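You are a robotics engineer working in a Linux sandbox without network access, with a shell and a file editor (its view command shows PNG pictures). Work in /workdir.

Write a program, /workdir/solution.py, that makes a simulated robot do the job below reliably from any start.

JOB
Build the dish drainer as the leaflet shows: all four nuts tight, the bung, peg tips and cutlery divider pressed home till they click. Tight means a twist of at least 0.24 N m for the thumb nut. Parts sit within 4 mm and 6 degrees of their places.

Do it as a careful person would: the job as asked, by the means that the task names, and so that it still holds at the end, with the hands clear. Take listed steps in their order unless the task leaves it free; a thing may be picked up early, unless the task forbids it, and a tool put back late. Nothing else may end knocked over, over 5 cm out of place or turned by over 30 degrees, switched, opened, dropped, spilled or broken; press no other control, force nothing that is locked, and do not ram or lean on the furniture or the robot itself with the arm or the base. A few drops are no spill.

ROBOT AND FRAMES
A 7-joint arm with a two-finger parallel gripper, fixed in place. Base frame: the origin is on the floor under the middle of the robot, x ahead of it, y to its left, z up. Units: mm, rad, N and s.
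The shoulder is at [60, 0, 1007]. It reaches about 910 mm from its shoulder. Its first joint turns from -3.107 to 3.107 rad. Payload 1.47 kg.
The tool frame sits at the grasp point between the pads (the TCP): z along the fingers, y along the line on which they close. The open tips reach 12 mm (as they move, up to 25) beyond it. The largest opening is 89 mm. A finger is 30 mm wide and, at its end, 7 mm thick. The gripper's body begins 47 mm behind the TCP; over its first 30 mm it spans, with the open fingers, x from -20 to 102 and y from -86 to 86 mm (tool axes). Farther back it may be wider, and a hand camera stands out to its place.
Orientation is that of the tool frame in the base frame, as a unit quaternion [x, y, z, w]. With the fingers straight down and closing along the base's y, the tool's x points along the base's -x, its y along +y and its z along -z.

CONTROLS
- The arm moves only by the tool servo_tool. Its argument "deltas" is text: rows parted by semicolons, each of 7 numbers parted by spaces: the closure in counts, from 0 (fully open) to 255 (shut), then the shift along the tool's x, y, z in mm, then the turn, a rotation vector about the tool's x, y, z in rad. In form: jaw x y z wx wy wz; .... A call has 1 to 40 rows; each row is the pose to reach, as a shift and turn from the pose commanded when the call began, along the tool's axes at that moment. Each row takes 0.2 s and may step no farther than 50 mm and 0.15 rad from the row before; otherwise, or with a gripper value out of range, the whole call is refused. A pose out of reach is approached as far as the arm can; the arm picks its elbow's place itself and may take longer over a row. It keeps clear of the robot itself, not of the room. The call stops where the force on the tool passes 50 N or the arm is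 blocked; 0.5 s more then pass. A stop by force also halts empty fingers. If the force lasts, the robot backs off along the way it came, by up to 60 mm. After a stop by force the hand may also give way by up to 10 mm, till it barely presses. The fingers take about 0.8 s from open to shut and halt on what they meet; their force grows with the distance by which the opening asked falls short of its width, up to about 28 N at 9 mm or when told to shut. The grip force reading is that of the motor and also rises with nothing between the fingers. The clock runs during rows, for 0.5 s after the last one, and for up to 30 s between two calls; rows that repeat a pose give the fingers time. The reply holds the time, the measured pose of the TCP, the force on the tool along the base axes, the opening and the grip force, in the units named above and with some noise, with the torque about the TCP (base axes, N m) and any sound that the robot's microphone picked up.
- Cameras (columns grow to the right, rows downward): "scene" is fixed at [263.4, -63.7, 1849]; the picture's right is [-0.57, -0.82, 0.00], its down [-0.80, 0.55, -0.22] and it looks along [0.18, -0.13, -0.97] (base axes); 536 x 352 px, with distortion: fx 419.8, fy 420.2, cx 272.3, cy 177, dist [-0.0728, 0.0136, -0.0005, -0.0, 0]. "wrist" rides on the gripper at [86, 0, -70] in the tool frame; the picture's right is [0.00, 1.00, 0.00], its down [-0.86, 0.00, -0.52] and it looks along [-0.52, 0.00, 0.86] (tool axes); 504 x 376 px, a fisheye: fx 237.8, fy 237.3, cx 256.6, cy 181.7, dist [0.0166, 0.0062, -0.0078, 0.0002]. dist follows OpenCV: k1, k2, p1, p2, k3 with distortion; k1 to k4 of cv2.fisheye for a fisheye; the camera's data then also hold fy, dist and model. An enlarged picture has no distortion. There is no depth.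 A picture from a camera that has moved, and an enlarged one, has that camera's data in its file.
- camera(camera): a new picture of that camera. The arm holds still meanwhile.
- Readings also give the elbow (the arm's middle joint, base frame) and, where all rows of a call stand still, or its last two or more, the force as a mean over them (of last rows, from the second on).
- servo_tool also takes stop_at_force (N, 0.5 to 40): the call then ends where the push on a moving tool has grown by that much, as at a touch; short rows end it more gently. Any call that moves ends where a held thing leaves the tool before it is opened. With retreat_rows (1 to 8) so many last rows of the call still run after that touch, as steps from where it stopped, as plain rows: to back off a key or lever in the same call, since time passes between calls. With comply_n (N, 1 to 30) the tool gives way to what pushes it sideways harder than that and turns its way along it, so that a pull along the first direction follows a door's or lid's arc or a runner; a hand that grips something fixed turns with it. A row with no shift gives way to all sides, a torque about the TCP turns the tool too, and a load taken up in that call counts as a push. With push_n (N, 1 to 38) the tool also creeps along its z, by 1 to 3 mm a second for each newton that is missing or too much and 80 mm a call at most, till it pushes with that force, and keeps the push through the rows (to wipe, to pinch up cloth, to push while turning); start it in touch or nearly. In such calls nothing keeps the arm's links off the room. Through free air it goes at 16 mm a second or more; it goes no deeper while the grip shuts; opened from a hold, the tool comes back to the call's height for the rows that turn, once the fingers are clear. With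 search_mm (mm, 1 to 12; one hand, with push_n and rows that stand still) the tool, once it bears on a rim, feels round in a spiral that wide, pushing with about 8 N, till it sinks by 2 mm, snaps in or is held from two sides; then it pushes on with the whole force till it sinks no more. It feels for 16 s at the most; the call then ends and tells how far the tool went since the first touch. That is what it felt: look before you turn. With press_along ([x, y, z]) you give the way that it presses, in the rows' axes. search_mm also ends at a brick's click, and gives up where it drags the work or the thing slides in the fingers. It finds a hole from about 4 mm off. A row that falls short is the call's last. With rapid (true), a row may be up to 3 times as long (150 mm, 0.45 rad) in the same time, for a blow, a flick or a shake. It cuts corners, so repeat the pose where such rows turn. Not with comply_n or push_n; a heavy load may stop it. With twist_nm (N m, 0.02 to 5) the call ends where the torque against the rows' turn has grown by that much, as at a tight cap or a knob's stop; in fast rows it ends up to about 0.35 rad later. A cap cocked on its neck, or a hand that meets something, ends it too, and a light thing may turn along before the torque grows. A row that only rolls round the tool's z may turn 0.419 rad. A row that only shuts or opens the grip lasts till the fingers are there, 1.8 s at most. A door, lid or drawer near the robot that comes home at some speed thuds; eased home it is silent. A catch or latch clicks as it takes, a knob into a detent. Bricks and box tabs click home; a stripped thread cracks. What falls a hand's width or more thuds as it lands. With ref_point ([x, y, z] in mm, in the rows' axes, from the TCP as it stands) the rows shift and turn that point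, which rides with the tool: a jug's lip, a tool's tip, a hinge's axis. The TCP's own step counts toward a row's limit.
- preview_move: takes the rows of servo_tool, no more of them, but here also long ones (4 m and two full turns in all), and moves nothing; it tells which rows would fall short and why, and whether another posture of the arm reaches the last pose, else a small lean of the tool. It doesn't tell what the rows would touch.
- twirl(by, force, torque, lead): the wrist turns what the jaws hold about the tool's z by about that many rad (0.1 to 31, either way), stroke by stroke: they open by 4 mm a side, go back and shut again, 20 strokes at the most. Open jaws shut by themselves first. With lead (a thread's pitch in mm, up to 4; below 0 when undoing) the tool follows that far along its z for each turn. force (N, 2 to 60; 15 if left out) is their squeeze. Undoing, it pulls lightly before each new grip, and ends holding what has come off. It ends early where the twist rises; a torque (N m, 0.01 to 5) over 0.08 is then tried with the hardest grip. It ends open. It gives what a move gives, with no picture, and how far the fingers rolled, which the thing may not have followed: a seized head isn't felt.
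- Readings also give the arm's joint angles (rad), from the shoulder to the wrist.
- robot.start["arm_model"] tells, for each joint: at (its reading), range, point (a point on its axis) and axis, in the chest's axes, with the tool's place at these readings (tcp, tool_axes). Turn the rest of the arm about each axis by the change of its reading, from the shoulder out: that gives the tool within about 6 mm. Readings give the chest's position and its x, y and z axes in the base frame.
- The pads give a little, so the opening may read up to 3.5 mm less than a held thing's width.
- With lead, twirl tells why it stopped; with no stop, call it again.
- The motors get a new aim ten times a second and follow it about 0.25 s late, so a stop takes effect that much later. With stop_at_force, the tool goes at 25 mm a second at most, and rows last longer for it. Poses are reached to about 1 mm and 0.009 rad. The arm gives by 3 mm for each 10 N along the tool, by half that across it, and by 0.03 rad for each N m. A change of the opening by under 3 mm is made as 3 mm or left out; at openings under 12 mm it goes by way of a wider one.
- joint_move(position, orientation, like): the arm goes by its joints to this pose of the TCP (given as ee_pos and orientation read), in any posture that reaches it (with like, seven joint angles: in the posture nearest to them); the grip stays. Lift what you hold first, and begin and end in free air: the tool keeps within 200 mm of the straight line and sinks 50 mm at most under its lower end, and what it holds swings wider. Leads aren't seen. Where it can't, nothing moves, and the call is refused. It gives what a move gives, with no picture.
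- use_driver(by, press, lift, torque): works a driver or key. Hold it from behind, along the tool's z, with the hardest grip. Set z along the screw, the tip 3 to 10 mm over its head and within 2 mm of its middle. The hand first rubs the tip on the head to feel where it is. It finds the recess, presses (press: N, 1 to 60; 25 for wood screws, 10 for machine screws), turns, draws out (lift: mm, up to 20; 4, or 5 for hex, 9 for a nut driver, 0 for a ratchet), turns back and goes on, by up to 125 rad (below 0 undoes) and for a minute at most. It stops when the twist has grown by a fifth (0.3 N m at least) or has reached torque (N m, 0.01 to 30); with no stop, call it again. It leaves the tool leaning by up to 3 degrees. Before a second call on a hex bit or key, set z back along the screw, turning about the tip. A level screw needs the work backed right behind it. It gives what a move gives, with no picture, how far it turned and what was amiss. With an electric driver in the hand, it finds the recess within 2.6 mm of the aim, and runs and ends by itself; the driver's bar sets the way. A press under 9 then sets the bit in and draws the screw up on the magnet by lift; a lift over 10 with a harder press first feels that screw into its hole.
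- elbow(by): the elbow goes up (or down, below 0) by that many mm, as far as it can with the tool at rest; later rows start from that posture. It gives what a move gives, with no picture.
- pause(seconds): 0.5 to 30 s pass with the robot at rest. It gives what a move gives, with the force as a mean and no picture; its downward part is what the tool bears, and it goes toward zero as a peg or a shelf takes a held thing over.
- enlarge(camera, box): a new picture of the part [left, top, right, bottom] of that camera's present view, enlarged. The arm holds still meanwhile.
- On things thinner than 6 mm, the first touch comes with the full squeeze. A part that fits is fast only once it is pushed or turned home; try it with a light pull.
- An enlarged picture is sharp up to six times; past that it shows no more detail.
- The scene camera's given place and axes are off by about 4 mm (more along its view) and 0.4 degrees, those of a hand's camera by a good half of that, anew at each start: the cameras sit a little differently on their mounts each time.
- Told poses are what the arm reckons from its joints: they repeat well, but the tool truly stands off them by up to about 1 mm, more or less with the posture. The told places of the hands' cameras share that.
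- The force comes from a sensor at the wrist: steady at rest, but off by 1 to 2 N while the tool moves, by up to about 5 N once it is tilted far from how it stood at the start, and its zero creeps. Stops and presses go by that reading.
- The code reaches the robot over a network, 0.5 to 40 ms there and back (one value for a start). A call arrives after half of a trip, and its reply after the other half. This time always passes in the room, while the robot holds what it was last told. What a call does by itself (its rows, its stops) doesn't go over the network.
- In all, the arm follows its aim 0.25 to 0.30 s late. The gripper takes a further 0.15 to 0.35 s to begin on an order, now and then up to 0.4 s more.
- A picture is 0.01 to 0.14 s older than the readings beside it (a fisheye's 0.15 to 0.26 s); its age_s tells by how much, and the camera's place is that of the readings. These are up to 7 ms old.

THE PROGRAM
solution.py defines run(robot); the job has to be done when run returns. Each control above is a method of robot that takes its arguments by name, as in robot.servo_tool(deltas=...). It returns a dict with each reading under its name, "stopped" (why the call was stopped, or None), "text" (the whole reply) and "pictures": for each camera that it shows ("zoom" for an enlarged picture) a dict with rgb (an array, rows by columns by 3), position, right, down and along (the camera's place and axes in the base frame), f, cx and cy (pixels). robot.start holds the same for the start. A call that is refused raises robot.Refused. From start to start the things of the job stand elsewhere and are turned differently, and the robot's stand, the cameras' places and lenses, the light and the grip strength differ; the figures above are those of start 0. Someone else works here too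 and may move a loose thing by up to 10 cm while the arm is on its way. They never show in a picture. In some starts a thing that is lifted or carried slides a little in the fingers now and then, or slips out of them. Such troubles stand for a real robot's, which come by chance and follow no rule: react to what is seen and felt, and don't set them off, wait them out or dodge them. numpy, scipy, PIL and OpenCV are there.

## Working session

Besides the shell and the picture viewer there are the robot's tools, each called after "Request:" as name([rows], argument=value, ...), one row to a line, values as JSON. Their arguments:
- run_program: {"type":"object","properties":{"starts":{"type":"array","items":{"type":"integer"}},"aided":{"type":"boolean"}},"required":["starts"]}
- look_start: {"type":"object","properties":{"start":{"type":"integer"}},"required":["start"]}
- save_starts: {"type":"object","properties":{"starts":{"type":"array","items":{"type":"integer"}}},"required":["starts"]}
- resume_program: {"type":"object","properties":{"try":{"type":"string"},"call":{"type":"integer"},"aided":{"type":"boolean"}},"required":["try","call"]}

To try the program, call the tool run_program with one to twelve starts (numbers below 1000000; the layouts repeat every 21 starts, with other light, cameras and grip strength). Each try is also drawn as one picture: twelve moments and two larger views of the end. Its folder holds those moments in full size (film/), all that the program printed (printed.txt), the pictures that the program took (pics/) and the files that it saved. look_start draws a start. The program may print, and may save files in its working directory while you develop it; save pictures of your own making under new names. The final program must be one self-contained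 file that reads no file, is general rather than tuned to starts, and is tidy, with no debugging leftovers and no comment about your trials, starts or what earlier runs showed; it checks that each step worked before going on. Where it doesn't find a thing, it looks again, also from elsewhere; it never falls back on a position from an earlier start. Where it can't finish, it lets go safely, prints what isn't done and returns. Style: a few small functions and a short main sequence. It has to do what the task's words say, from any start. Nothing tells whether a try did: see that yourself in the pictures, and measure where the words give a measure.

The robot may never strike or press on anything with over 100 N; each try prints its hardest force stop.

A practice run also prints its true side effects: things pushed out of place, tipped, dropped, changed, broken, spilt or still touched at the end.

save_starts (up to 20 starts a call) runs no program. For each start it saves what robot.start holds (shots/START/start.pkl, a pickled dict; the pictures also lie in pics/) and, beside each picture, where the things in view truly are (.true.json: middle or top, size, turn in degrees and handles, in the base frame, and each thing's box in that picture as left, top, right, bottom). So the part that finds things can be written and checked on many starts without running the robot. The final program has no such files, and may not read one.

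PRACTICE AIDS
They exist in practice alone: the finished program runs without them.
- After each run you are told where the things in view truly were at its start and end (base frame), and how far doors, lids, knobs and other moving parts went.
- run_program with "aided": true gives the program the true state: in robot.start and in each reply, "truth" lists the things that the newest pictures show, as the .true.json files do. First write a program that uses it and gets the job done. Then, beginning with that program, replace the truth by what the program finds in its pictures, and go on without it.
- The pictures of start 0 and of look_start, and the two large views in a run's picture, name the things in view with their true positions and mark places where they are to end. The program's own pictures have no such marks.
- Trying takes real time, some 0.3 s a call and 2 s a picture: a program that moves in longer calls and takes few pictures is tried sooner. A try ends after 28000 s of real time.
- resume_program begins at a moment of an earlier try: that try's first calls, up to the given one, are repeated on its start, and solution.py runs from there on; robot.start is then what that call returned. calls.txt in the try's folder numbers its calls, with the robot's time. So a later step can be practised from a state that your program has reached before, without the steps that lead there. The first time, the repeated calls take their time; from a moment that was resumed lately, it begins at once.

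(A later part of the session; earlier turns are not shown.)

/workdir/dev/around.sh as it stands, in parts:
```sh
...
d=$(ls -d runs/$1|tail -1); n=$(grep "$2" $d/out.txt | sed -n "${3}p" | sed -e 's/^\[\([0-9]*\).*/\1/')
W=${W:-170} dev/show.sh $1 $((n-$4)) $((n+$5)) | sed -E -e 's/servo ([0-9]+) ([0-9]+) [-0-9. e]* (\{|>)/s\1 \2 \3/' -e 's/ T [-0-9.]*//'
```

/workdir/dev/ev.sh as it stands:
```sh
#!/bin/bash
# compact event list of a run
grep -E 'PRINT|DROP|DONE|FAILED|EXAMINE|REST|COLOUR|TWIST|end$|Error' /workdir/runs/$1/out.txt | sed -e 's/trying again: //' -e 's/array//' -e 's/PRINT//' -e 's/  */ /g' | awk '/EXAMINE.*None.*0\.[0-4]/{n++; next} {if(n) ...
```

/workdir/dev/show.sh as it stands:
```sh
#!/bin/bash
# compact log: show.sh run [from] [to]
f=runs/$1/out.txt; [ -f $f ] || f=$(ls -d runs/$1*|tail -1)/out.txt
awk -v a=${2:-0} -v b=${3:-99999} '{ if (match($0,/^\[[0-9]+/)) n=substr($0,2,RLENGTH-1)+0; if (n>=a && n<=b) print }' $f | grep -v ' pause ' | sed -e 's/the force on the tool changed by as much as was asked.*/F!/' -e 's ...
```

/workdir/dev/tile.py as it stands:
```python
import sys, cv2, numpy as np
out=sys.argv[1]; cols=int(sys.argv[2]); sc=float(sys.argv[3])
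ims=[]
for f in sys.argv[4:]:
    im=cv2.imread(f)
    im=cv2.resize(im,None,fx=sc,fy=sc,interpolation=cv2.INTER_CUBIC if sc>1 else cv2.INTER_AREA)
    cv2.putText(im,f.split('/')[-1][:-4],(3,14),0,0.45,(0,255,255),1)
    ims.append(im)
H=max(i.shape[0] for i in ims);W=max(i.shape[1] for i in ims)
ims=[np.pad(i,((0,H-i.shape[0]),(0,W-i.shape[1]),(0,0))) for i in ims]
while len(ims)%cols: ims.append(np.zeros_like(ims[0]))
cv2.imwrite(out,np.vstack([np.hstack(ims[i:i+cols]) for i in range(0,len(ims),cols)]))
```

View /tmp/a.png

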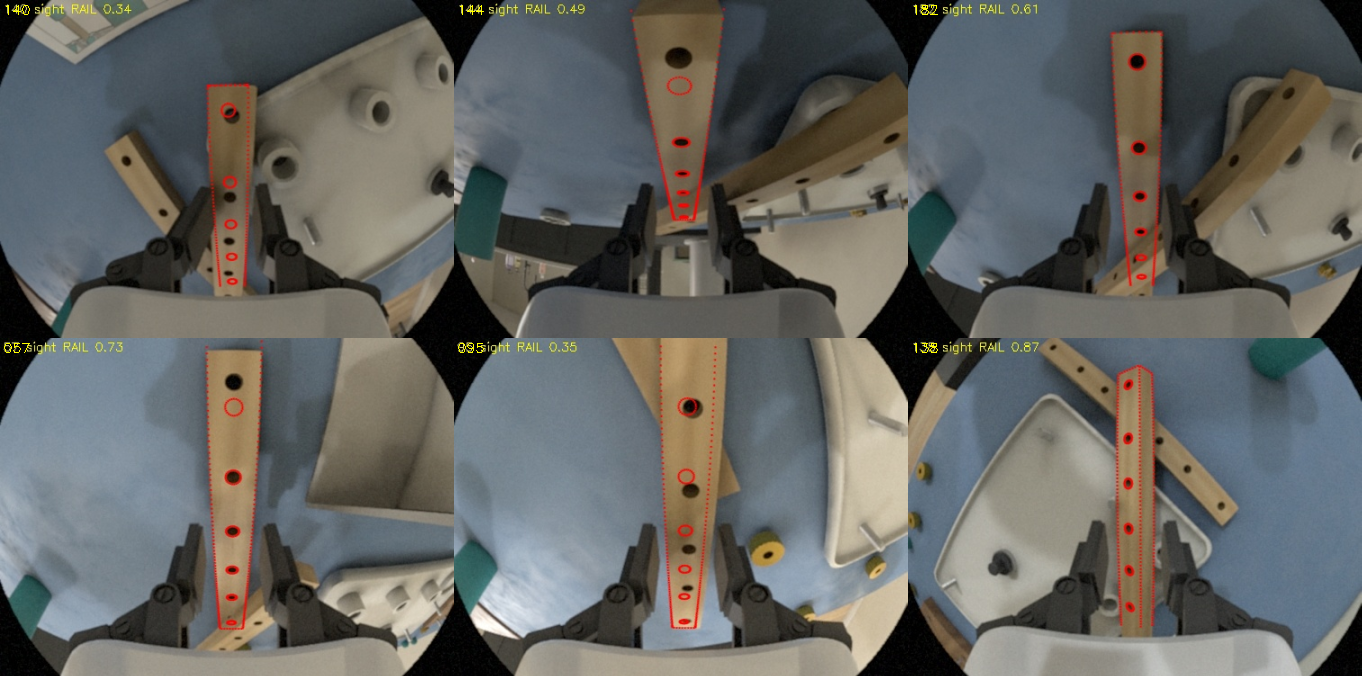

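```bash
cd /workdir && dev/ev.sh 031_start1 | tail -22 | head -10; n=$(grep -m1 'divider did not go in' runs/031_start1/out.txt | sed -e 's/^\[\([0-9]*\).*/\1/'); W=190 dev/show.sh 031_start1 $((n-28)) $((n+32)) | sed -E -e 's/servo ([0-9]+) ([0-9]+) [-0-9. e]* (\{|>)/s\1 \2 \3/' -e 's/ T [-0-9.]*//' | grep -v stock
```

```text
[1020 1760] the cup slipped out of the fingers
   (4 None)
[1066 1857] COLOUR cup 0.84 of 764
[1066 1857] EXAMINE cup [238. 544.] (([195.3, 583.1, 768.5]), 'lean 88', True) 15.2s ('0.78', [1038, 1039])
[1092 1933] DONE cup
[1105 1961] DROP divider [177. 372. 768.]
[1108 1964] the divider slipped out of the fingers
[1139 2013] the divider did not go in
[1215 2103] the divider does not go home
[1272 2160] the divider does not go home
[1113 1970]    s5 0 > 150.9 269.9 1040.1 F 0.0 0.6 0.0 w 88.8
[1115 1971]    chose divider [175. 367. 740.] polar [384.2    0.22   0.     0.  ] at [-0.  0. 28.] 2.3s
[1116 1977]    s6 42 > 175.1 367.0 886.9 F 0.2 0.5 0.1 w 73.6
[1118 1978]    chose divider [176. 366. 740.] polar [384.3    0.21   0.    -0.  ] at [-0.  0. 28.] 2.6s
[1119 1982]    s1 42 > 175.1 367.0 890.0 F -0.1 0.6 -0.1 w 73.6
[1120 1984]    s5 42 > 176.1 367.5 788.2 F 0.0 0.7 0.3 w 73.6
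[1122 1985]    fit sight DIVIDER [1056] 0.88 at [176.03 365.94 740.2 ] d [ 0.21 -0.49  0.  ] [ 0.   0.  -0.1] 0.4s
[1123 1986]    s1 42 > 176.5 366.6 783.3 F -0.3 0.5 0.1 w 73.6
[1124 1987]    s1 42 > 176.7 365.1 783.1 F -0.2 0.7 0.2 w 73.6
[1125 1988]    s3 42 {'stop_at_force': 8} > 176.3 365.1 768.7 F -0.1 0.6 0.1 w 73.6
[1126 1990]    s1 255 > 176.3 365.1 768.7 F -0.1 0.6 0.1 w 58.0
[1127 1991]    s3 255 > 175.8 365.5 792.5 F -0.1 0.6 -0.2 w 58.0
[1127 1991]    WAY divider corners 2 n 40 z [24, 32, 37, 38, 38, 38, 38, 38, 73, 125] 135
[1128 2004]    s40 255 > 535.0 235.9 893.7 F -0.2 0.6 -0.3 w 58.0
[1129 2005]    s2 255 > 552.0 268.5 904.0 F -0.2 0.6 -0.4 w 58.0
[1131 2006]    fit sight_fixture BASE [1057] 0.61 at [427.78 306.6  740.93] d [-0.06 -0.32  0.73] [-0.02  0.11  0.29] 0.2s
[1132 2007]    s1 255 > 551.4 269.1 901.7 F -0.2 0.5 -0.1 w 58.0
[1134 2008]    fit sight_held DIVIDER [1058] 0.79 at [552.55 269.72 873.46] d [ 0.54  0.16 -0.04] [0.18 0.18 0.07] 0.1s
[1134 2008]    fit sight_held DIVIDER [1059] 0.81 at [552.08 269.37 872.94] d [ 0.06 -0.18 -0.56] [-0.29  0.13  0.09] 0.1s
[1134 2008]    fit sight_held DIVIDER [1060] 0.79 at [552.57 269.73 873.48] d [ 0.55  0.17 -0.02] [0.2  0.17 0.07] 0.2s
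[1135 2008]    fit sight_seat ? [1061] 0.58 at [552.88 268.31 846.5 ] d [ 0.9  -0.42 -0.  ] [-0.  0.  0.] 0.1s
[1136 2009]    s1 255 > 551.6 268.5 886.1 F -0.2 0.8 -0.3 w 58.0
[1137 2010]    s1 255 > 551.7 267.0 885.5 F 0.1 0.7 -0.1 w 58.0
[1138 2012]    s10 255 {'stop_at_force': 6} > 552.4 268.0 882.0 F -0.3 0.4 0.6 w 58.0 stopped in row 6: F!
[1139 2013]    s4 255 {'stop_at_force': 12} > 552.1 266.8 891.5 F -0.1 0.6 -0.2 w 58.0
[1139 2013] PRINT trying again: the divider did not go in
[1139 2013]    WAY divider corners 0 n 3 z [123, 125, 135] 135
[1140 2014]    s2 255 > 551.2 267.6 903.6 F -0.3 0.7 -0.2 w 58.0
[1142 2015]    fit sight_fixture BASE [1062] 0.58 at [427.7  306.23 740.76] d [-0.08 -0.38  0.56] [-0.07  0.12  0.02] 0.2s
[1143 2016]    s1 255 > 550.3 267.7 901.9 F -0.1 0.8 0.1 w 58.0
[1145 2018]    fit sight_held DIVIDER [1063] 0.80 at [551.52 267.82 872.94] d [-0.02 -0.13  0.08] [-0.16  0.13  0.12] 0.1s
[1145 2018]    fit sight_held DIVIDER [1064] 0.80 at [551.58 267.86 873.01] d [ 0.04 -0.09  0.15] [-0.1   0.13  0.13] 0.1s
[1145 2018]    fit sight_held DIVIDER [1065] 0.80 at [551.55 267.83 872.97] d [ 0.01 -0.11  0.11] [-0.14  0.13  0.13] 0.2s
[1146 2018]    fit sight_seat ? [1066] 0.58 at [553.3  268.53 846.5 ] d [ 1.38  0.14 -0.  ] [0. 0. 0.] 0.1s
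[1147 2019]    s1 255 > 552.1 268.3 886.2 F -0.3 0.6 -0.2 w 58.0
[1148 2020]    s10 255 {'stop_at_force': 6} > 552.6 268.5 881.9 F -0.2 0.3 0.7 w 58.0 stopped in row 6: F!
[1149 2038]    s3 255 {'push_n': 10, 'search_mm': 4, 'press_along': [np.float64(0.001931030622627441), np.float64(-0.005679149067168281), np.float64(0.9999820090314661)]} > 
[1149 2038]    inserted divider [-2.65 -2.    3.65] [ 0.39 -0.21 -0.36]
[1150 2039]    s3 255 > 550.2 270.5 878.6 F -3.2 -2.9 18.1 w 58.0
[1151 2040]    s3 255 > 549.9 269.6 874.1 F -2.4 -2.2 19.6 w 57.6
[1152 2041]    s3 255 > 550.0 269.8 871.6 F -2.4 -2.4 26.1 w 57.6
[1153 2042]    s2 255 > 549.9 269.4 871.7 F 1.5 -0.9 6.8 w 57.6
[1154 2044]    s1 56 > 549.7 269.2 871.5 F -0.3 0.5 0.0 w 69.6
[1155 2045]    s2 56 > 547.8 269.4 894.4 F -0.2 0.4 0.0 w 69.6
[1157 2046]    fit inspect DIVIDER [1067] 0.34 at [552.04 269.86 852.71] d [-1.26  1.33  6.21] [ 0.24 -1.53  0.02] 0.1s
[1158 2047]    s1 56 > 548.2 269.8 910.5 F -0.3 0.6 -0.1 w 69.6
[1159 2048]    s2 56 > 547.3 269.9 944.3 F -0.3 0.5 0.0 w 69.6
[1161 2049]    fit sight_fixture BASE [1068] 0.57 at [427.51 306.75 740.96] d [-0.19  0.53  0.76] [-0.02  0.08 -0.09] 0.2s
[1162 2049]    fit inspect DIVIDER [1069] 0.86 at [550.89 269.6  854.91] d [-2.15  0.74  8.41] [ 1.36 -0.79  0.11] 0.1s
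[1163 2051]    s2 255 > 550.4 269.3 941.3 F -0.4 0.5 0.1 w 0.0
[1164 2052]    s1 255 > 551.1 269.8 909.0 F 0.0 0.7 -0.2 w 0.0
[1165 2052]    s1 255 > 549.4 269.3 908.2 F -0.4 0.6 0.2 w 0.0
[1166 2055]    s10 255 {'stop_at_force': 4} > 549.9 269.4 894.3 F -0.4 0.6 0.5 w 0.0 stopped in row 10: F!
[1167 2056]    s3 255 > 550.2 269.6 894.0 F -2.5 -1.1 10.3 w 0.0
[1168 2057]    s3 255 > 550.7 270.0 894.0 F -5.7 -2.1 20.6 w 0.0
[1169 2058]    s3 255 > 550.5 269.9 893.9 F -7.8 -3.5 29.2 w 0.0
[1170 2060]    s3 255 > 550.4 269.7 893.8 F -8.9 -3.6 38.4 w 0.0
[1171 2061]    s2 255 > 550.3 269.7 893.8 F -8.3 -3.7 44.2 w 0.0
```

```bash
cd /workdir && python3 dev/tile.py /tmp/a.png 4 0.75 runs/031_start1/fits/{1056,1061,1067,1069}.jpg runs/028_start54/fits/$(grep "fit sight DIVIDER" runs/028_start54/out.txt | tail -1 | sed -E 's/.*DIVIDER \[([0-9]+)\].*/\1/' | xargs printf %03d).jpg runs/028_start54/fits/$(grep "fit sight_seat" runs/028_start54/out.txt | tail -1 | sed -E 's/.*\? \[([0-9]+)\].*/\1/'| xargs printf %03d).jpg  runs/028_start54/fits/$(grep "fit inspect DIVIDER" runs/028_start54/out.txt | tail -1 | sed -E 's/.*DIVIDER \[([0-9]+)\].*/\1/'| xargs printf %03d).jpg; grep -h "fit sight DIVIDER" runs/02[78]_*/out.txt | awk '{print $7}' | tr '\n' ' '
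```

```text
0.89 0.88 0.88 0.91 0.87 0.86 0.89 0.86 0.89 0.87 0.91 0.85 0.93 0.90 0.90 0.87 
```

View /tmp/a.png

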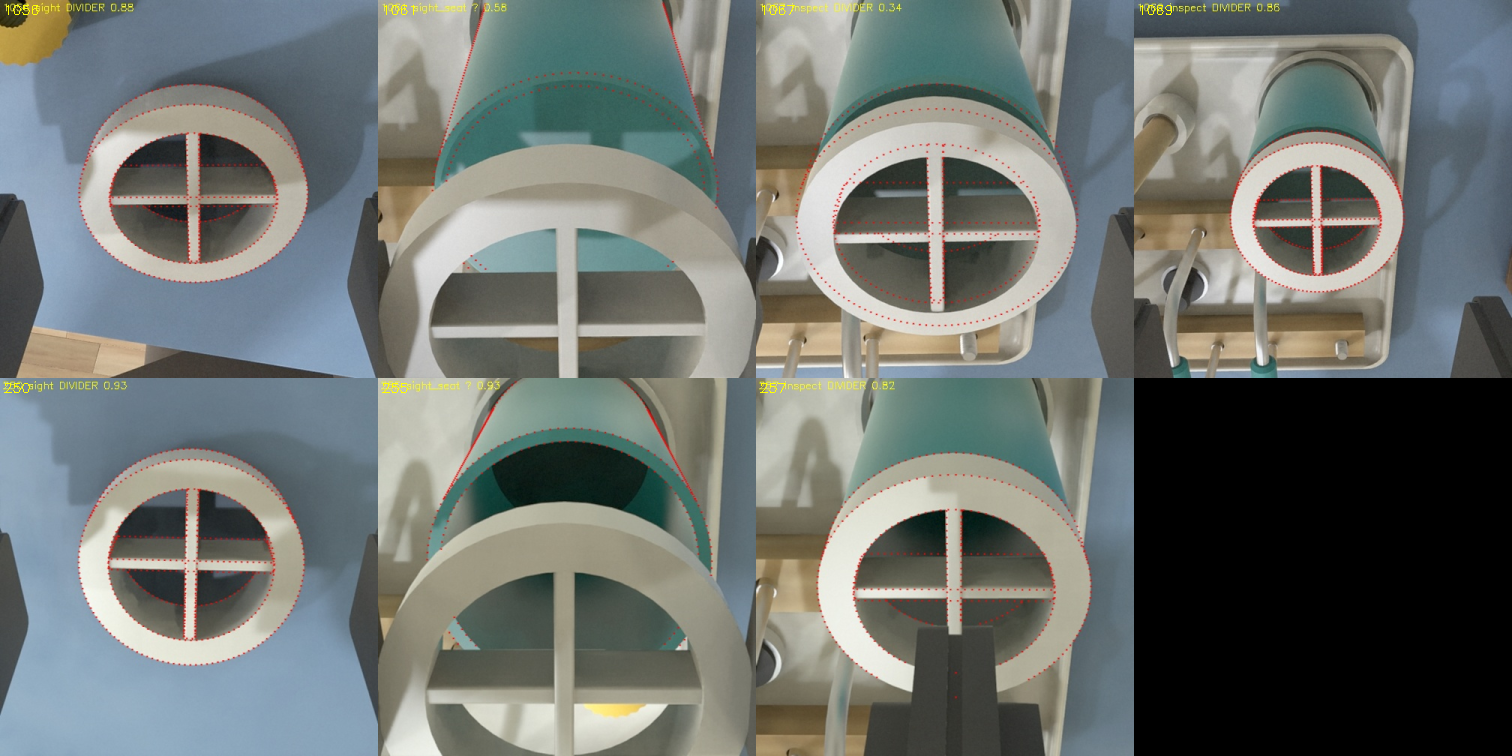

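```bash
cd /workdir && grep -h "EXAMINE cup.*True" runs/0*/out.txt | cut -c1-150; grep -l "EXAMINE cup.*True" runs/0*/out.txt; grep -E "fit (sight|sight_held|inspect) CUP" runs/031_start1/out.txt | tail -8 | cut -c1-120; python3 dev/tile.py /tmp/a.png 4 0.75 runs/031_start1/fits/{1038,1039}.jpg $(grep -E "fit (sight|inspect) CUP" runs/031_start1/out.txt | tail -2 | sed -E 's/.*CUP \[([0-9]+)\].*/runs\/031_start1\/fits\/\1.jpg/') $(grep "EXAMINE cup.*True" runs/031_start6/out.txt | sed -E 's/.*\[([0-9]+), ([0-9]+)\]\)$/runs\/031_start6\/fits\/\1.jpg runs\/031_start6\/fits\/\2.jpg/')
```

```text
[880 1300]    EXAMINE cup [670. 350.] (array([642.9, 385. , 769.1]), 'lean 91', True) 10.1s ('0.75', [238, 239])
[896 1324]    EXAMINE cup [676. 352.] (array([643. , 384.8, 770. ]), 'lean 91', True) 10.6s ('0.71', [242, 243])
[912 1348]    EXAMINE cup [676. 351.] (array([642.9, 384.8, 769.9]), 'lean 91', True) 10.9s ('0.72', [246, 247])
[928 1372]    EXAMINE cup [676. 353.] (array([642.9, 384.8, 769.8]), 'lean 91', True) 10.4s ('0.71', [250, 251])
[944 1396]    EXAMINE cup [675. 352.] (array([643.1, 384.8, 770.1]), 'lean 91', True) 10.1s ('0.70', [254, 255])
[960 1419]    EXAMINE cup [677. 352.] (array([642.9, 385. , 769.4]), 'lean 91', True) 10.2s ('0.74', [258, 259])
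[976 1442]    EXAMINE cup [675. 352.] (array([642.7, 384.9, 769.2]), 'lean 91', True) 10.9s ('0.76', [262, 263])
[992 1468]    EXAMINE cup [676. 352.] (array([643. , 384.9, 769.7]), 'lean 91', True) 10.6s ('0.73', [266, 267])
[727 1074]    EXAMINE cup [666.  15.] (array([663.9,  67.1, 768.1]), 'lean 90', True) 18.3s ('0.83', [279, 280])
[743 1108]    EXAMINE cup [665.  19.] (array([663.9,  67.1, 768.1]), 'lean 90', True) 17.8s ('0.82', [335, 336])
[759 1142]    EXAMINE cup [665.  18.] (array([663.8,  66.8, 768. ]), 'lean 90', True) 17.1s ('0.83', [391, 392])
[775 1176]    EXAMINE cup [666.  19.] (array([664.1,  67. , 767.9]), 'lean 90', True) 17.7s ('0.83', [447, 448])
[791 1210]    EXAMINE cup [665.  18.] (array([663.9,  67. , 768. ]), 'lean 90', True) 18.1s ('0.84', [503, 504])
[807 1244]    EXAMINE cup [665.  18.] (array([663.9,  66.9, 768. ]), 'lean 90', True) 18.5s ('0.82', [559, 560])
[823 1278]    EXAMINE cup [665.  18.] (array([663.9,  67.1, 767.9]), 'lean 90', True) 17.0s ('0.83', [615, 616])
[839 1312]    EXAMINE cup [665.  18.] (array([663.9,  67. , 768.1]), 'lean 90', True) 16.8s ('0.82', [671, 672])
[855 1343]    EXAMINE cup [665.  19.] (array([663.9,  67. , 768.1]), 'lean 90', True) 16.3s ('0.82', [727, 728])
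[871 1374]    EXAMINE cup [666.  19.] (array([664. ,  67.1, 768. ]), 'lean 90', True) 17.2s ('0.83', [783, 784])
[887 1407]    EXAMINE cup [665.  18.] (array([663.6,  66.8, 768.1]), 'lean 90', True) 16.8s ('0.80', [839, 840])
[903 1441]    EXAMINE cup [666.  19.] (array([664. ,  67.2, 767.9]), 'lean 90', True) 17.4s ('0.83', [895, 896])
[919 1474]    EXAMINE cup [665.  19.] (array([663.9,  67. , 768. ]), 'lean 90', True) 16.6s ('0.84', [951, 952])
[935 1508]    EXAMINE cup [666.  19.] (array([664.1,  67. , 768. ]), 'lean 90', True) 17.7s ('0.83', [1007, 1008])
[951 1542]    EXAMINE cup [665.  18.] (array([663.4,  67. , 768.1]), 'lean 90', True) 17.1s ('0.80', [1063, 1064])
[967 1575]    EXAMINE cup [665.  19.] (array([664.,  67., 768.]), 'lean 90', True) 17.2s ('0.83', [1119, 1120])
[983 1608]    EXAMINE cup [665.  18.] (array([663.6,  66.8, 768.1]), 'lean 90', True) 17.5s ('0.78', [1175, 1176])
[999 1642]    EXAMINE cup [665.  18.] (array([664.2,  67.1, 768.1]), 'lean 90', True) 16.9s ('0.82', [1231, 1232])
[1015 1674]    EXAMINE cup [666.  18.] (array([664.2,  66.9, 768.1]), 'lean 90', True) 17.5s ('0.83', [1287, 1288])
[958 1642]    EXAMINE cup [231. 242.] (array([162.6, 179.2, 768.9]), 'lean 88', True) 13.8s ('0.65', [784, 785])
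[993 1703]    EXAMINE cup [ 26. 482.] (array([ -9.2, 513.9, 768.9]), 'lean 90', True) 15.2s ('0.90', [851, 852])
[1066 1857]    EXAMINE cup [238. 544.] (array([195.3, 583.1, 768.5]), 'lean 88', True) 15.2s ('0.78', [1038, 1039])
[1238 1971]    EXAMINE cup [227. 533.] (array([216.6, 509.9, 768.2]), 'lean 90', True) 15.4s ('0.90', [1203, 1204])
[1274 2050]    EXAMINE cup [251. 539.] (array([235.5, 585.1, 768.6]), 'lean 90', True) 15.6s ('0.85', [1270, 1271])
runs/025_start26/out.txt
runs/027_start57/out.txt
runs/030_start4/out.txt
runs/031_start1/out.txt
runs/031_start6/out.txt
[1072 1894]    fit sight CUP [1041] 0.94 at [195.77 582.51 768.25] d [ 0.46 -0.61 -0.23] [1.21 0.15 0.  ] 0.1s
[1078 1902]    fit sight_held CUP [1042] 0.88 at [195.61 583.02 791.14] d [ 0.39  0.8  -1.22] [-0.73 -0.61  0.  ] 0.1s
[1078 1902]    fit sight_held CUP [1043] 0.92 at [195.74 582.87 791.44] d [ 0.52  0.65 -0.91] [ 0.83 -0.38 -0.  ] 0.0s
[1078 1902]    fit sight_held CUP [1044] 0.92 at [195.52 583.02 791.97] d [ 0.3   0.8  -0.38] [ 1.42 -0.35 -0.01] 0.2s
[1085 1926]    fit sight_held CUP [1046] 0.86 at [565.64 257.94 781.05] d [-0.52  0.65 -0.62] [0.36 0.26 0.  ] 0.1s
[1085 1926]    fit sight_held CUP [1047] 0.79 at [566.24 257.58 781.77] d [0.08 0.29 0.1 ] [-0.09  0.25 -0.  ] 0.0s
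[1085 1926]    fit sight_held CUP [1048] 0.86 at [565.89 257.82 780.99] d [-0.27  0.53 -0.67] [0.86 0.3  0.01] 0.2s
[1092 1933]    fit inspect CUP [1050] 0.75 at [552.09 268.74 752.85] d [ 0.56  0.32 -0.35] [ 0.09  0.2  -0.  ] 0.1s
```

View /tmp/a.png

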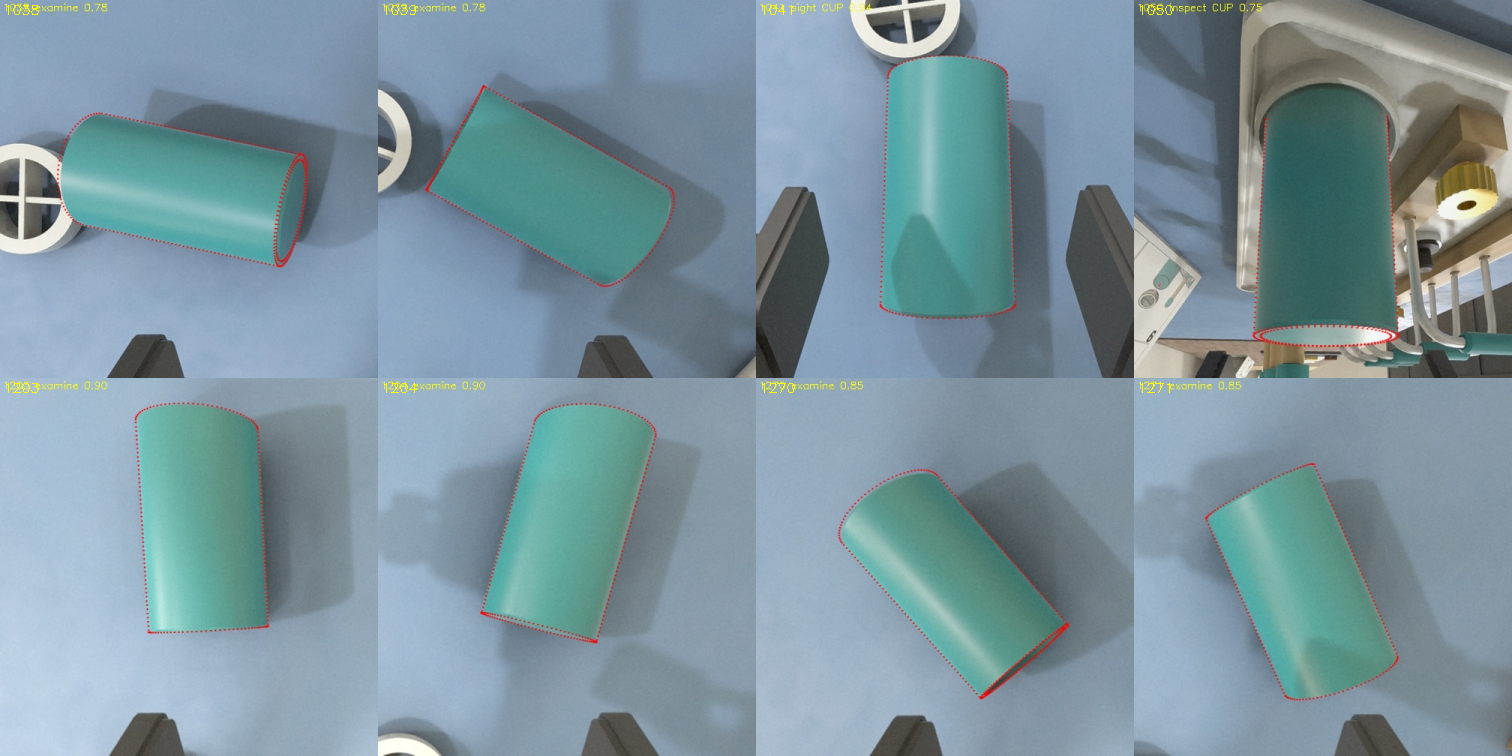

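```bash
cd /workdir && n=$(grep -m1 'joint_move was refused' runs/031_start11/out.txt | sed -e 's/^\[\([0-9]*\).*/\1/'); awk -v a=$((n-5)) -v b=$((n+2)) '{ if (match($0,/^\[[0-9]+/)) k=substr($0,2,RLENGTH-1)+0; if (k>=a && k<=b) print }' runs/031_start11/out.txt | grep -v ' pause ' | sed -E -e 's/servo ([0-9]+) ([0-9]+) [-0-9. e]* (\{|>)/s\1 \2 \3/' -e 's/ T [-0-9.]*//' | cut -c1-200; echo; dev/ev.sh 031_start11 | sed -n '/DROP nut/,/FAILED/p' | tail -22 | grep -v joint_move; echo; dev/ev.sh 031_start16 | head -14; dev/ev.sh 031_start16 | sed -n '/DROP tip/,$p' | head -30; echo; grep -E "hoop|HOOP|HOLDER" runs/031_start3/out.txt | grep -v "sight_held\|WAY" | sed -n 12,36p | cut -c1-150
```

```text
[449 800]    fit sight_fixture BASE [394] 0.37 at [ 498.23 -116.79  739.41] d [-0.2   0.07 -0.29] [-0.02  0.07 -0.19] 0.2s
[450 800]    fit sight_held NUT [395] 0.75 at [419.47   2.59 803.07] d [ 0.06 -0.27 -0.04] [ 0.    0.13 -0.  ] 0.1s
[450 800]    fit sight_held NUT [396] 0.75 at [419.32   2.77 803.1 ] d [-0.09 -0.08 -0.02] [ 0.01  0.12 -0.  ] 0.0s
[450 800]    fit sight_held NUT [397] 0.75 at [419.5    2.55 803.07] d [ 0.08 -0.31 -0.04] [-0.    0.13  0.  ] 0.3s
[451 803]    s3 255 > 406.3 15.4 908.4 F -0.9 -1.0 -1.6 w 25.6 J1.9,0.8,-1.9,2.4,-2.7,-0.6,0.6
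[452 805]    s7 255 > 519.3 20.7 1048.8 F -0.7 -0.6 -1.1 w 25.6 J0.6,0.8,-1.2,1.2,-2.4,-1.7,0.7
[453 806]    elbow {'by': 200} > 519.3 20.3 1048.1 F -0.6 -0.5 -0.9 w 25.6 J0.3,0.5,-0.4,1.1,-2.9,-1.5,1.0 out of reach, approached as far as the arm can: row 1
[454 806] PRINT trying again: joint_move was refused: it found no way there; nothing moved
[455 807]    s2 255 > 519.2 20.5 1050.0 F -0.3 -0.8 -1.0 w 25.6 J0.3,0.5,-0.4,1.1,-2.9,-1.5,1.0
[456 807] PRINT trying again: joint_move was refused: it found no way there; nothing moved

[337 548] COLOUR nut 0.47 of 135
[337 548] EXAMINE nut [ 377. -334.] (([ 366.8, -337.4, 752.5]), 'lean 90', True) 13.8s ('0.76', [251, 252])
[351 602] DROP nut [ 367. -335. 780.]
[354 605] the nut slipped out of the fingers
[367 629] the nut is not as it was
[382 648] COLOUR nut 0.59 of 135
[382 648] EXAMINE nut [ 405. -325.] (([ 398.4, -337.1, 759.5]), 'lean 126', True) 12.8s ('0.73', [316, 317])
[396 692] REST 47.7 [459. 364. 752.] lean 90 polar [541.44 0.52 0. -0.33]
[406 717] the nut does not go in as it is held
[419 735] the nut is not as it was
[434 750] COLOUR nut 0.57 of 135
[434 750] EXAMINE nut [451. 362.] (([458.3, 361.5, 752.4]), 'lean 90', True) 12.8s ('0.79', [387, 388])
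[470 814] FAILED nut the nut could not be fitted

[82 163] DROP bung [526. 86. 796.]
[85 166] the bung slipped out of the fingers
[98 192] the bung is not as it was
   (3 None)
[137 273] COLOUR bung 0.48 of 182
   (1 None)
[145 291] COLOUR bung 0.44 of 182
   (1 None)
[145 291] no bung is to be seen
   (1 None)
[175 355] COLOUR bung 0.48 of 182
   (1 None)
[183 371] COLOUR bung 0.52 of 182
   (3 None)
[1335 2598] DROP tip [237. 430. 778.]
[1338 2602] the tip slipped out of the fingers
[1372 2657] DONE tip
[1379 2668] the tip is not as it was
[1395 2684] COLOUR tip 0.92 of 144
[1395 2684] EXAMINE tip [296. 426.] (([302.4, 418.1, 754.5]), 'lean 110', True) 13.3s ('0.80', [3739, 3740])
[1409 2724] DROP tip [304. 416. 793.]
[1412 2728] the tip slipped out of the fingers
[1425 2747] the tip is not as it was
[1440 2761] COLOUR tip 0.94 of 144
[1440 2761] EXAMINE tip [225. 487.] (([216.1, 492.6, 750.2]), 'lean 88', True) 13.2s ('0.75', [3804, 3805])
[1455 2803] REST 109.5 [270. 573. 750.] lean 90 polar [599.55 1.57 -0. -0. ]
[1475 2838] the tip is not as it was
   (1 None)
[1518 2907] DONE tip
[1543 2948] the tip is not as it was
   (1 None)
[1558 2963] no tip is to be seen
   (1 None)
[1578 3009] no tip is to be seen
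   (1 None)
[1606 3064] no tip is to be seen
[1632 3114] EXAMINE tip [498. 476.] None 11.6s ('0.68', [4125, 4126])
   (4 None)
[1672 3198] no tip is to be seen
   (1 None)
[1693 3245] no tip is to be seen
   (1 None)
[1723 3303] no tip is to be seen
   (4 None)

[536 871]    chose hoop [656. 183. 744.] polar [623.75  -0.62  -0.    -0.  ] at [ 0.  0. 97.] 2.0s
[540 876]    fit sight HOOP [323] 0.86 at [656.04 183.72 743.6 ] d [-0.19  0.49  0.  ] [ 3.4   0.04 -0.04] 0.3s
[554 902]    inserted hoop [0.46 0.15 0.07] [ 0.05 -0.07 -0.1 ]
[558 905]    fit inspect HOOP [329] 0.81 at [458.5  446.01 752.91] d [0.18 0.   0.31] [ 0.    0.35 -0.04] 0.2s
[558 905] DONE hoop
[558 905] STATE step 9 hoop
[558 905]    chose hoop [714. 140. 744.] polar [668.37  -0.71  -0.    -0.  ] at [ 0.  0. 97.] 1.5s
[562 912]    fit sight_fixture HOLDER [330] 0.90 at [728.63 159.81 741.17] d [-0.07  0.16  1.57] [ 0.   -0.01 -0.11] 0.1s
[562 912]    chose hoop [713. 140. 744.] polar [668.3   -0.71  -0.    -0.  ] at [ 0.  0. 97.] 1.3s
[566 917]    fit sight HOOP [332] 0.84 at [713.73 140.56 743.6 ] d [0.24 0.64 0.  ] [ 3.49  0.08 -0.01] 0.3s
[569 920] PRINT trying again: the fingers met something on their way to the hoop
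[569 920]    chose hoop [771.  96. 744.] polar [713.87   2.36   0.12  -0.15] at [ -3.   2. 100.] 1.2s
[573 929]    fit sight_fixture HOLDER [333] 0.90 at [728.49 159.75 741.02] d [-0.14 -0.06  1.42] [-0.04  0.03 -0.06] 0.1s
[573 929]    chose hoop [771.  96. 744.] polar [713.66   2.36   0.12  -0.15] at [ -3.   2. 100.] 1.1s
[577 933]    fit sight HOOP [335] 0.82 at [770.51  96.55 743.6 ] d [-0.06  0.34 -0.  ] [3.3  0.02 0.13] 0.3s
[592 963]    inserted hoop [ 0.13  0.54 -0.22] [ 0.01 -0.12  0.2 ]
[596 967]    fit inspect HOOP [341] 0.85 at [482.47 419.28 752.64] d [ 0.24 -0.19  0.04] [-0.21 -0.19 -0.04] 0.2s
[596 967] DONE hoop
[596 967] STATE step 10 hoop
[596 967]    chose hoop [742. 118. 744.] polar [692.09  -0.75  -0.    -0.  ] at [ 0.  0. 97.] 0.8s
[600 972]    fit sight_fixture HOLDER [342] 0.91 at [728.41 159.7  741.07] d [-0.09 -0.05  1.47] [ 0.01  0.02 -0.01] 0.1s
[600 972]    chose hoop [742. 118. 744.] polar [691.99  -0.75  -0.    -0.  ] at [ 0.  0. 97.] 0.8s
[604 976]    fit sight HOOP [344] 0.84 at [743.12 117.65 743.6 ] d [ 1.26 -0.34  0.  ] [-6.07  0.1   0.02] 0.3s
[607 980] PRINT trying again: the fingers met something on their way to the hoop
[607 980] PRINT trying again: the hoop is out of reach or hemmed in
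```

```bash
cd /workdir && W=170 dev/show.sh 031_start3 566 570 | cut -c1-170;  W=170 dev/show.sh 031_start3 605 607; grep -B1 "COLOUR bung" -A1 runs/031_start16/out.txt | grep EXAM | head -2 | cut -c1-120; grep -E "fit sight TIP" runs/031_start16/out.txt | tail -3 | cut -c1-120;  grep "EXAMINE tip" runs/031_start16/out.txt | sed -n 3,12p | cut -c1-110; grep -c "met something on their way to the hoop" runs/02[2-9]*/out.txt runs/03*/out.txt | grep -v ":0"
```

```text
[566 917]    fit sight HOOP [332] 0.84 at [713.73 140.56 743.6 ] d [0.24 0.64 0.  ] [ 3.49  0.08 -0.01] 0.3s
[567 918]    servo 1 199 1.33 5.66 5.04 -0 -0.0013 -0.0006  > 717.8 136.4 874.4 F 0.7 0.9 0.0 T 0.01 w 19.5
[568 918]    servo 1 199 0.796 -0.606 0 -0 -0 -0  > 718.0 137.9 874.1 F 0.7 0.6 -0.1 T 0.01 w 19.5
[569 920]    servo 7 199 0 0 34.1 0 -0 -0 {'stop_at_force': 8} > 718.8 137.8 861.2 F 1.1 1.0 0.7 T 0.01 w 19.5 stopped in row 6: F!
[569 920] PRINT trying again: the fingers met something on their way to the hoop
[569 920]    chose hoop [771.  96. 744.] polar [713.87   2.36   0.12  -0.15] at [ -3.   2. 100.] 1.2s
[570 922]    servo 2 199 0.131 0.172 -48.4 -0 -0 0  > 717.1 137.6 910.0 F 0.6 0.9 -0.1 T 0.0 w 19.5
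[605 978]    servo 1 199 0.924 -8.57 5.53 0.0003 -0.0005 -0.0012  > 734.5 123.6 874.0 F 0.7 0.9 0.1 T 0.01 w 20.0
[606 978]    servo 1 199 0.607 0.795 0 0 0 -0  > 735.5 122.9 873.8 F 0.5 1.1 0.2 T 0.0 w 20.0
[607 980]    servo 7 199 0 0 34.1 0 -0 -0 {'stop_at_force': 8} > 736.8 122.6 862.4 F 0.4 0.6 1.1 T 0.02 w 19.5 stopped in row 6: F!
[607 980] PRINT trying again: the fingers met something on their way to the hoop
[607 980] PRINT trying again: the hoop is out of reach or hemmed in
[137 273]    EXAMINE bung [548. 404.] None 12.2s ('0.44', [257, 258])
[145 291]    EXAMINE bung [554. 418.] None 13.4s ('0.46', [311, 312])
[1475 2838]    fit sight TIP [3820] 0.47 at [265.33 564.34 739.8 ] d [-0.18 -0.46  0.  ] [-0. -0.  0.] 0.1s
[1498 2876]    fit sight TIP [3878] 0.86 at [826.59 300.32 739.8 ] d [-0.02  0.14  0.  ] [ 0. -0.  0.] 0.1s
[1543 2948]    fit sight TIP [3892] 0.47 at [265.22 564.23 739.8 ] d [ 0.13 -0.76  0.  ] [-0. -0. -0.] 0.1s
[1490 2852]    EXAMINE tip [268. 568.] None 12.5s ('0.13', [3875, 3876])
[1558 2963]    EXAMINE tip [268. 568.] None 14.7s ('0.14', [3947, 3948])
[1578 3009]    EXAMINE tip [268. 567.] None 14.7s ('0.14', [4005, 4006])
[1606 3064]    EXAMINE tip [272. 566.] None 14.9s ('0.09', [4065, 4066])
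[1632 3114]    EXAMINE tip [498. 476.] None 11.6s ('0.68', [4125, 4126])
[1642 3132]    EXAMINE tip [514. 496.] None 14.9s ('0.10', [4179, 4180])
[1652 3154]    EXAMINE tip [514. 536.] None 14.5s ('-0.03', [4233, 4234])
[1662 3176]    EXAMINE tip [522. 540.] None 15.2s ('0.01', [4287, 4288])
[1672 3198]    EXAMINE tip [526. 548.] None 14.7s ('-0.03', [4341, 4342])
[1693 3245]    EXAMINE tip [268. 568.] None 14.5s ('0.13', [4399, 4400])
runs/028_start54/out.txt:1
runs/031_start1/out.txt:1
runs/031_start3/out.txt:3
```

```bash
cd /workdir && grep "EXAMINE bung" runs/031_start16/out.txt | head -8 | cut -c1-100; python3 dev/tile.py /tmp/a.png 4 0.75 runs/031_start16/fits/{3820,3875,3876}.jpg $(grep -A1 -m1 "COLOUR bung" runs/031_start16/out.txt | tail -1| sed -E 's/.*\[([0-9]+), ([0-9]+)\]\)$/runs\/031_start16\/fits\/\1.jpg/') $(grep "EXAMINE bung \[ *5[01].\. *[789]" runs/031_start16/out.txt | head -1 | sed -E 's/.*\[([0-9]+), ([0-9]+)\]\)$/runs\/031_start16\/fits\/\1.jpg runs\/031_start16\/fits\/\2.jpg/') runs/031_start3/fits/{332,344}.jpg
```

```text
[113 213]    EXAMINE bung [512.  80.] None 16.4s ('-0.03', [95, 96])
[121 234]    EXAMINE bung [611. 274.] None 15.4s ('-0.09', [149, 150])
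[129 255]    EXAMINE bung [467. 330.] None 13.3s ('0.10', [203, 204])
[137 273]    EXAMINE bung [548. 404.] None 12.2s ('0.44', [257, 258])
[145 291]    EXAMINE bung [554. 418.] None 13.4s ('0.46', [311, 312])
[167 335]    EXAMINE bung [469. 331.] None 13.9s ('0.12', [369, 370])
[175 355]    EXAMINE bung [550. 404.] None 11.6s ('0.43', [423, 424])
[183 371]    EXAMINE bung [498. 454.] None 11.7s ('0.41', [477, 478])[ WARN:0@0.030] global loadsave.cpp:275 findDecoder imread_('runs/031_start16/fits/95.jpg'): can't open/read file: check file path/integrity
Traceback (most recent call last):
  File "/workdir/dev/tile.py", line 6, in <module>
    im=cv2.resize(im,None,fx=sc,fy=sc,interpolation=cv2.INTER_CUBIC if sc>1 else cv2.INTER_AREA)
cv2.error: OpenCV(4.12.0) /io/opencv/modules/imgproc/src/resize.cpp:4208: error: (-215:Assertion failed) !ssize.empty() in function 'resize'
```

View /tmp/a.png

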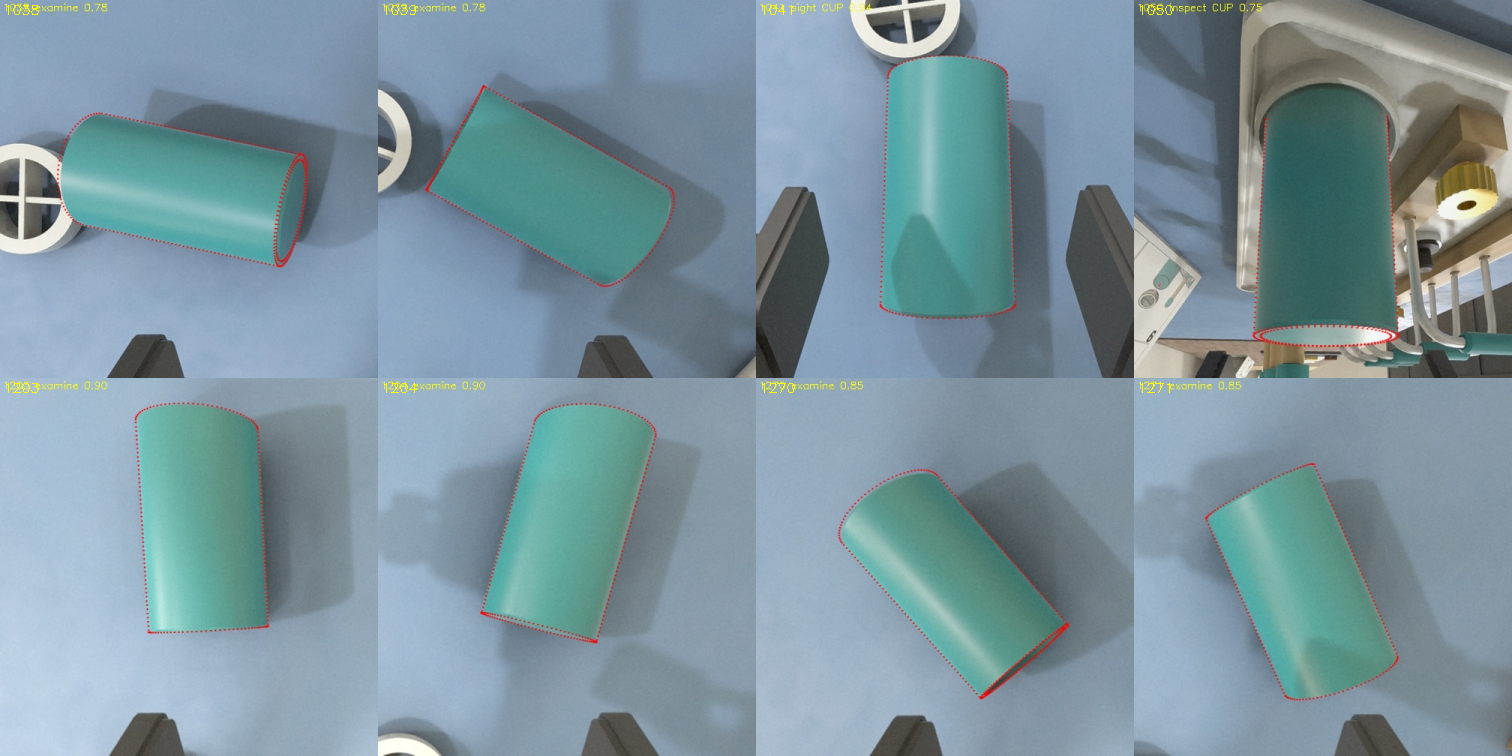

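```bash
cd /workdir && python3 dev/tile.py /tmp/a.png 4 0.7 runs/031_start16/fits/{3820,3875,3876}.jpg runs/031_start3/fits/332.jpg runs/031_start16/fits/{095,096}.jpg runs/031_start3/fits/344.jpg runs/031_start3/fits/323.jpg
```

```text
(no output)
```

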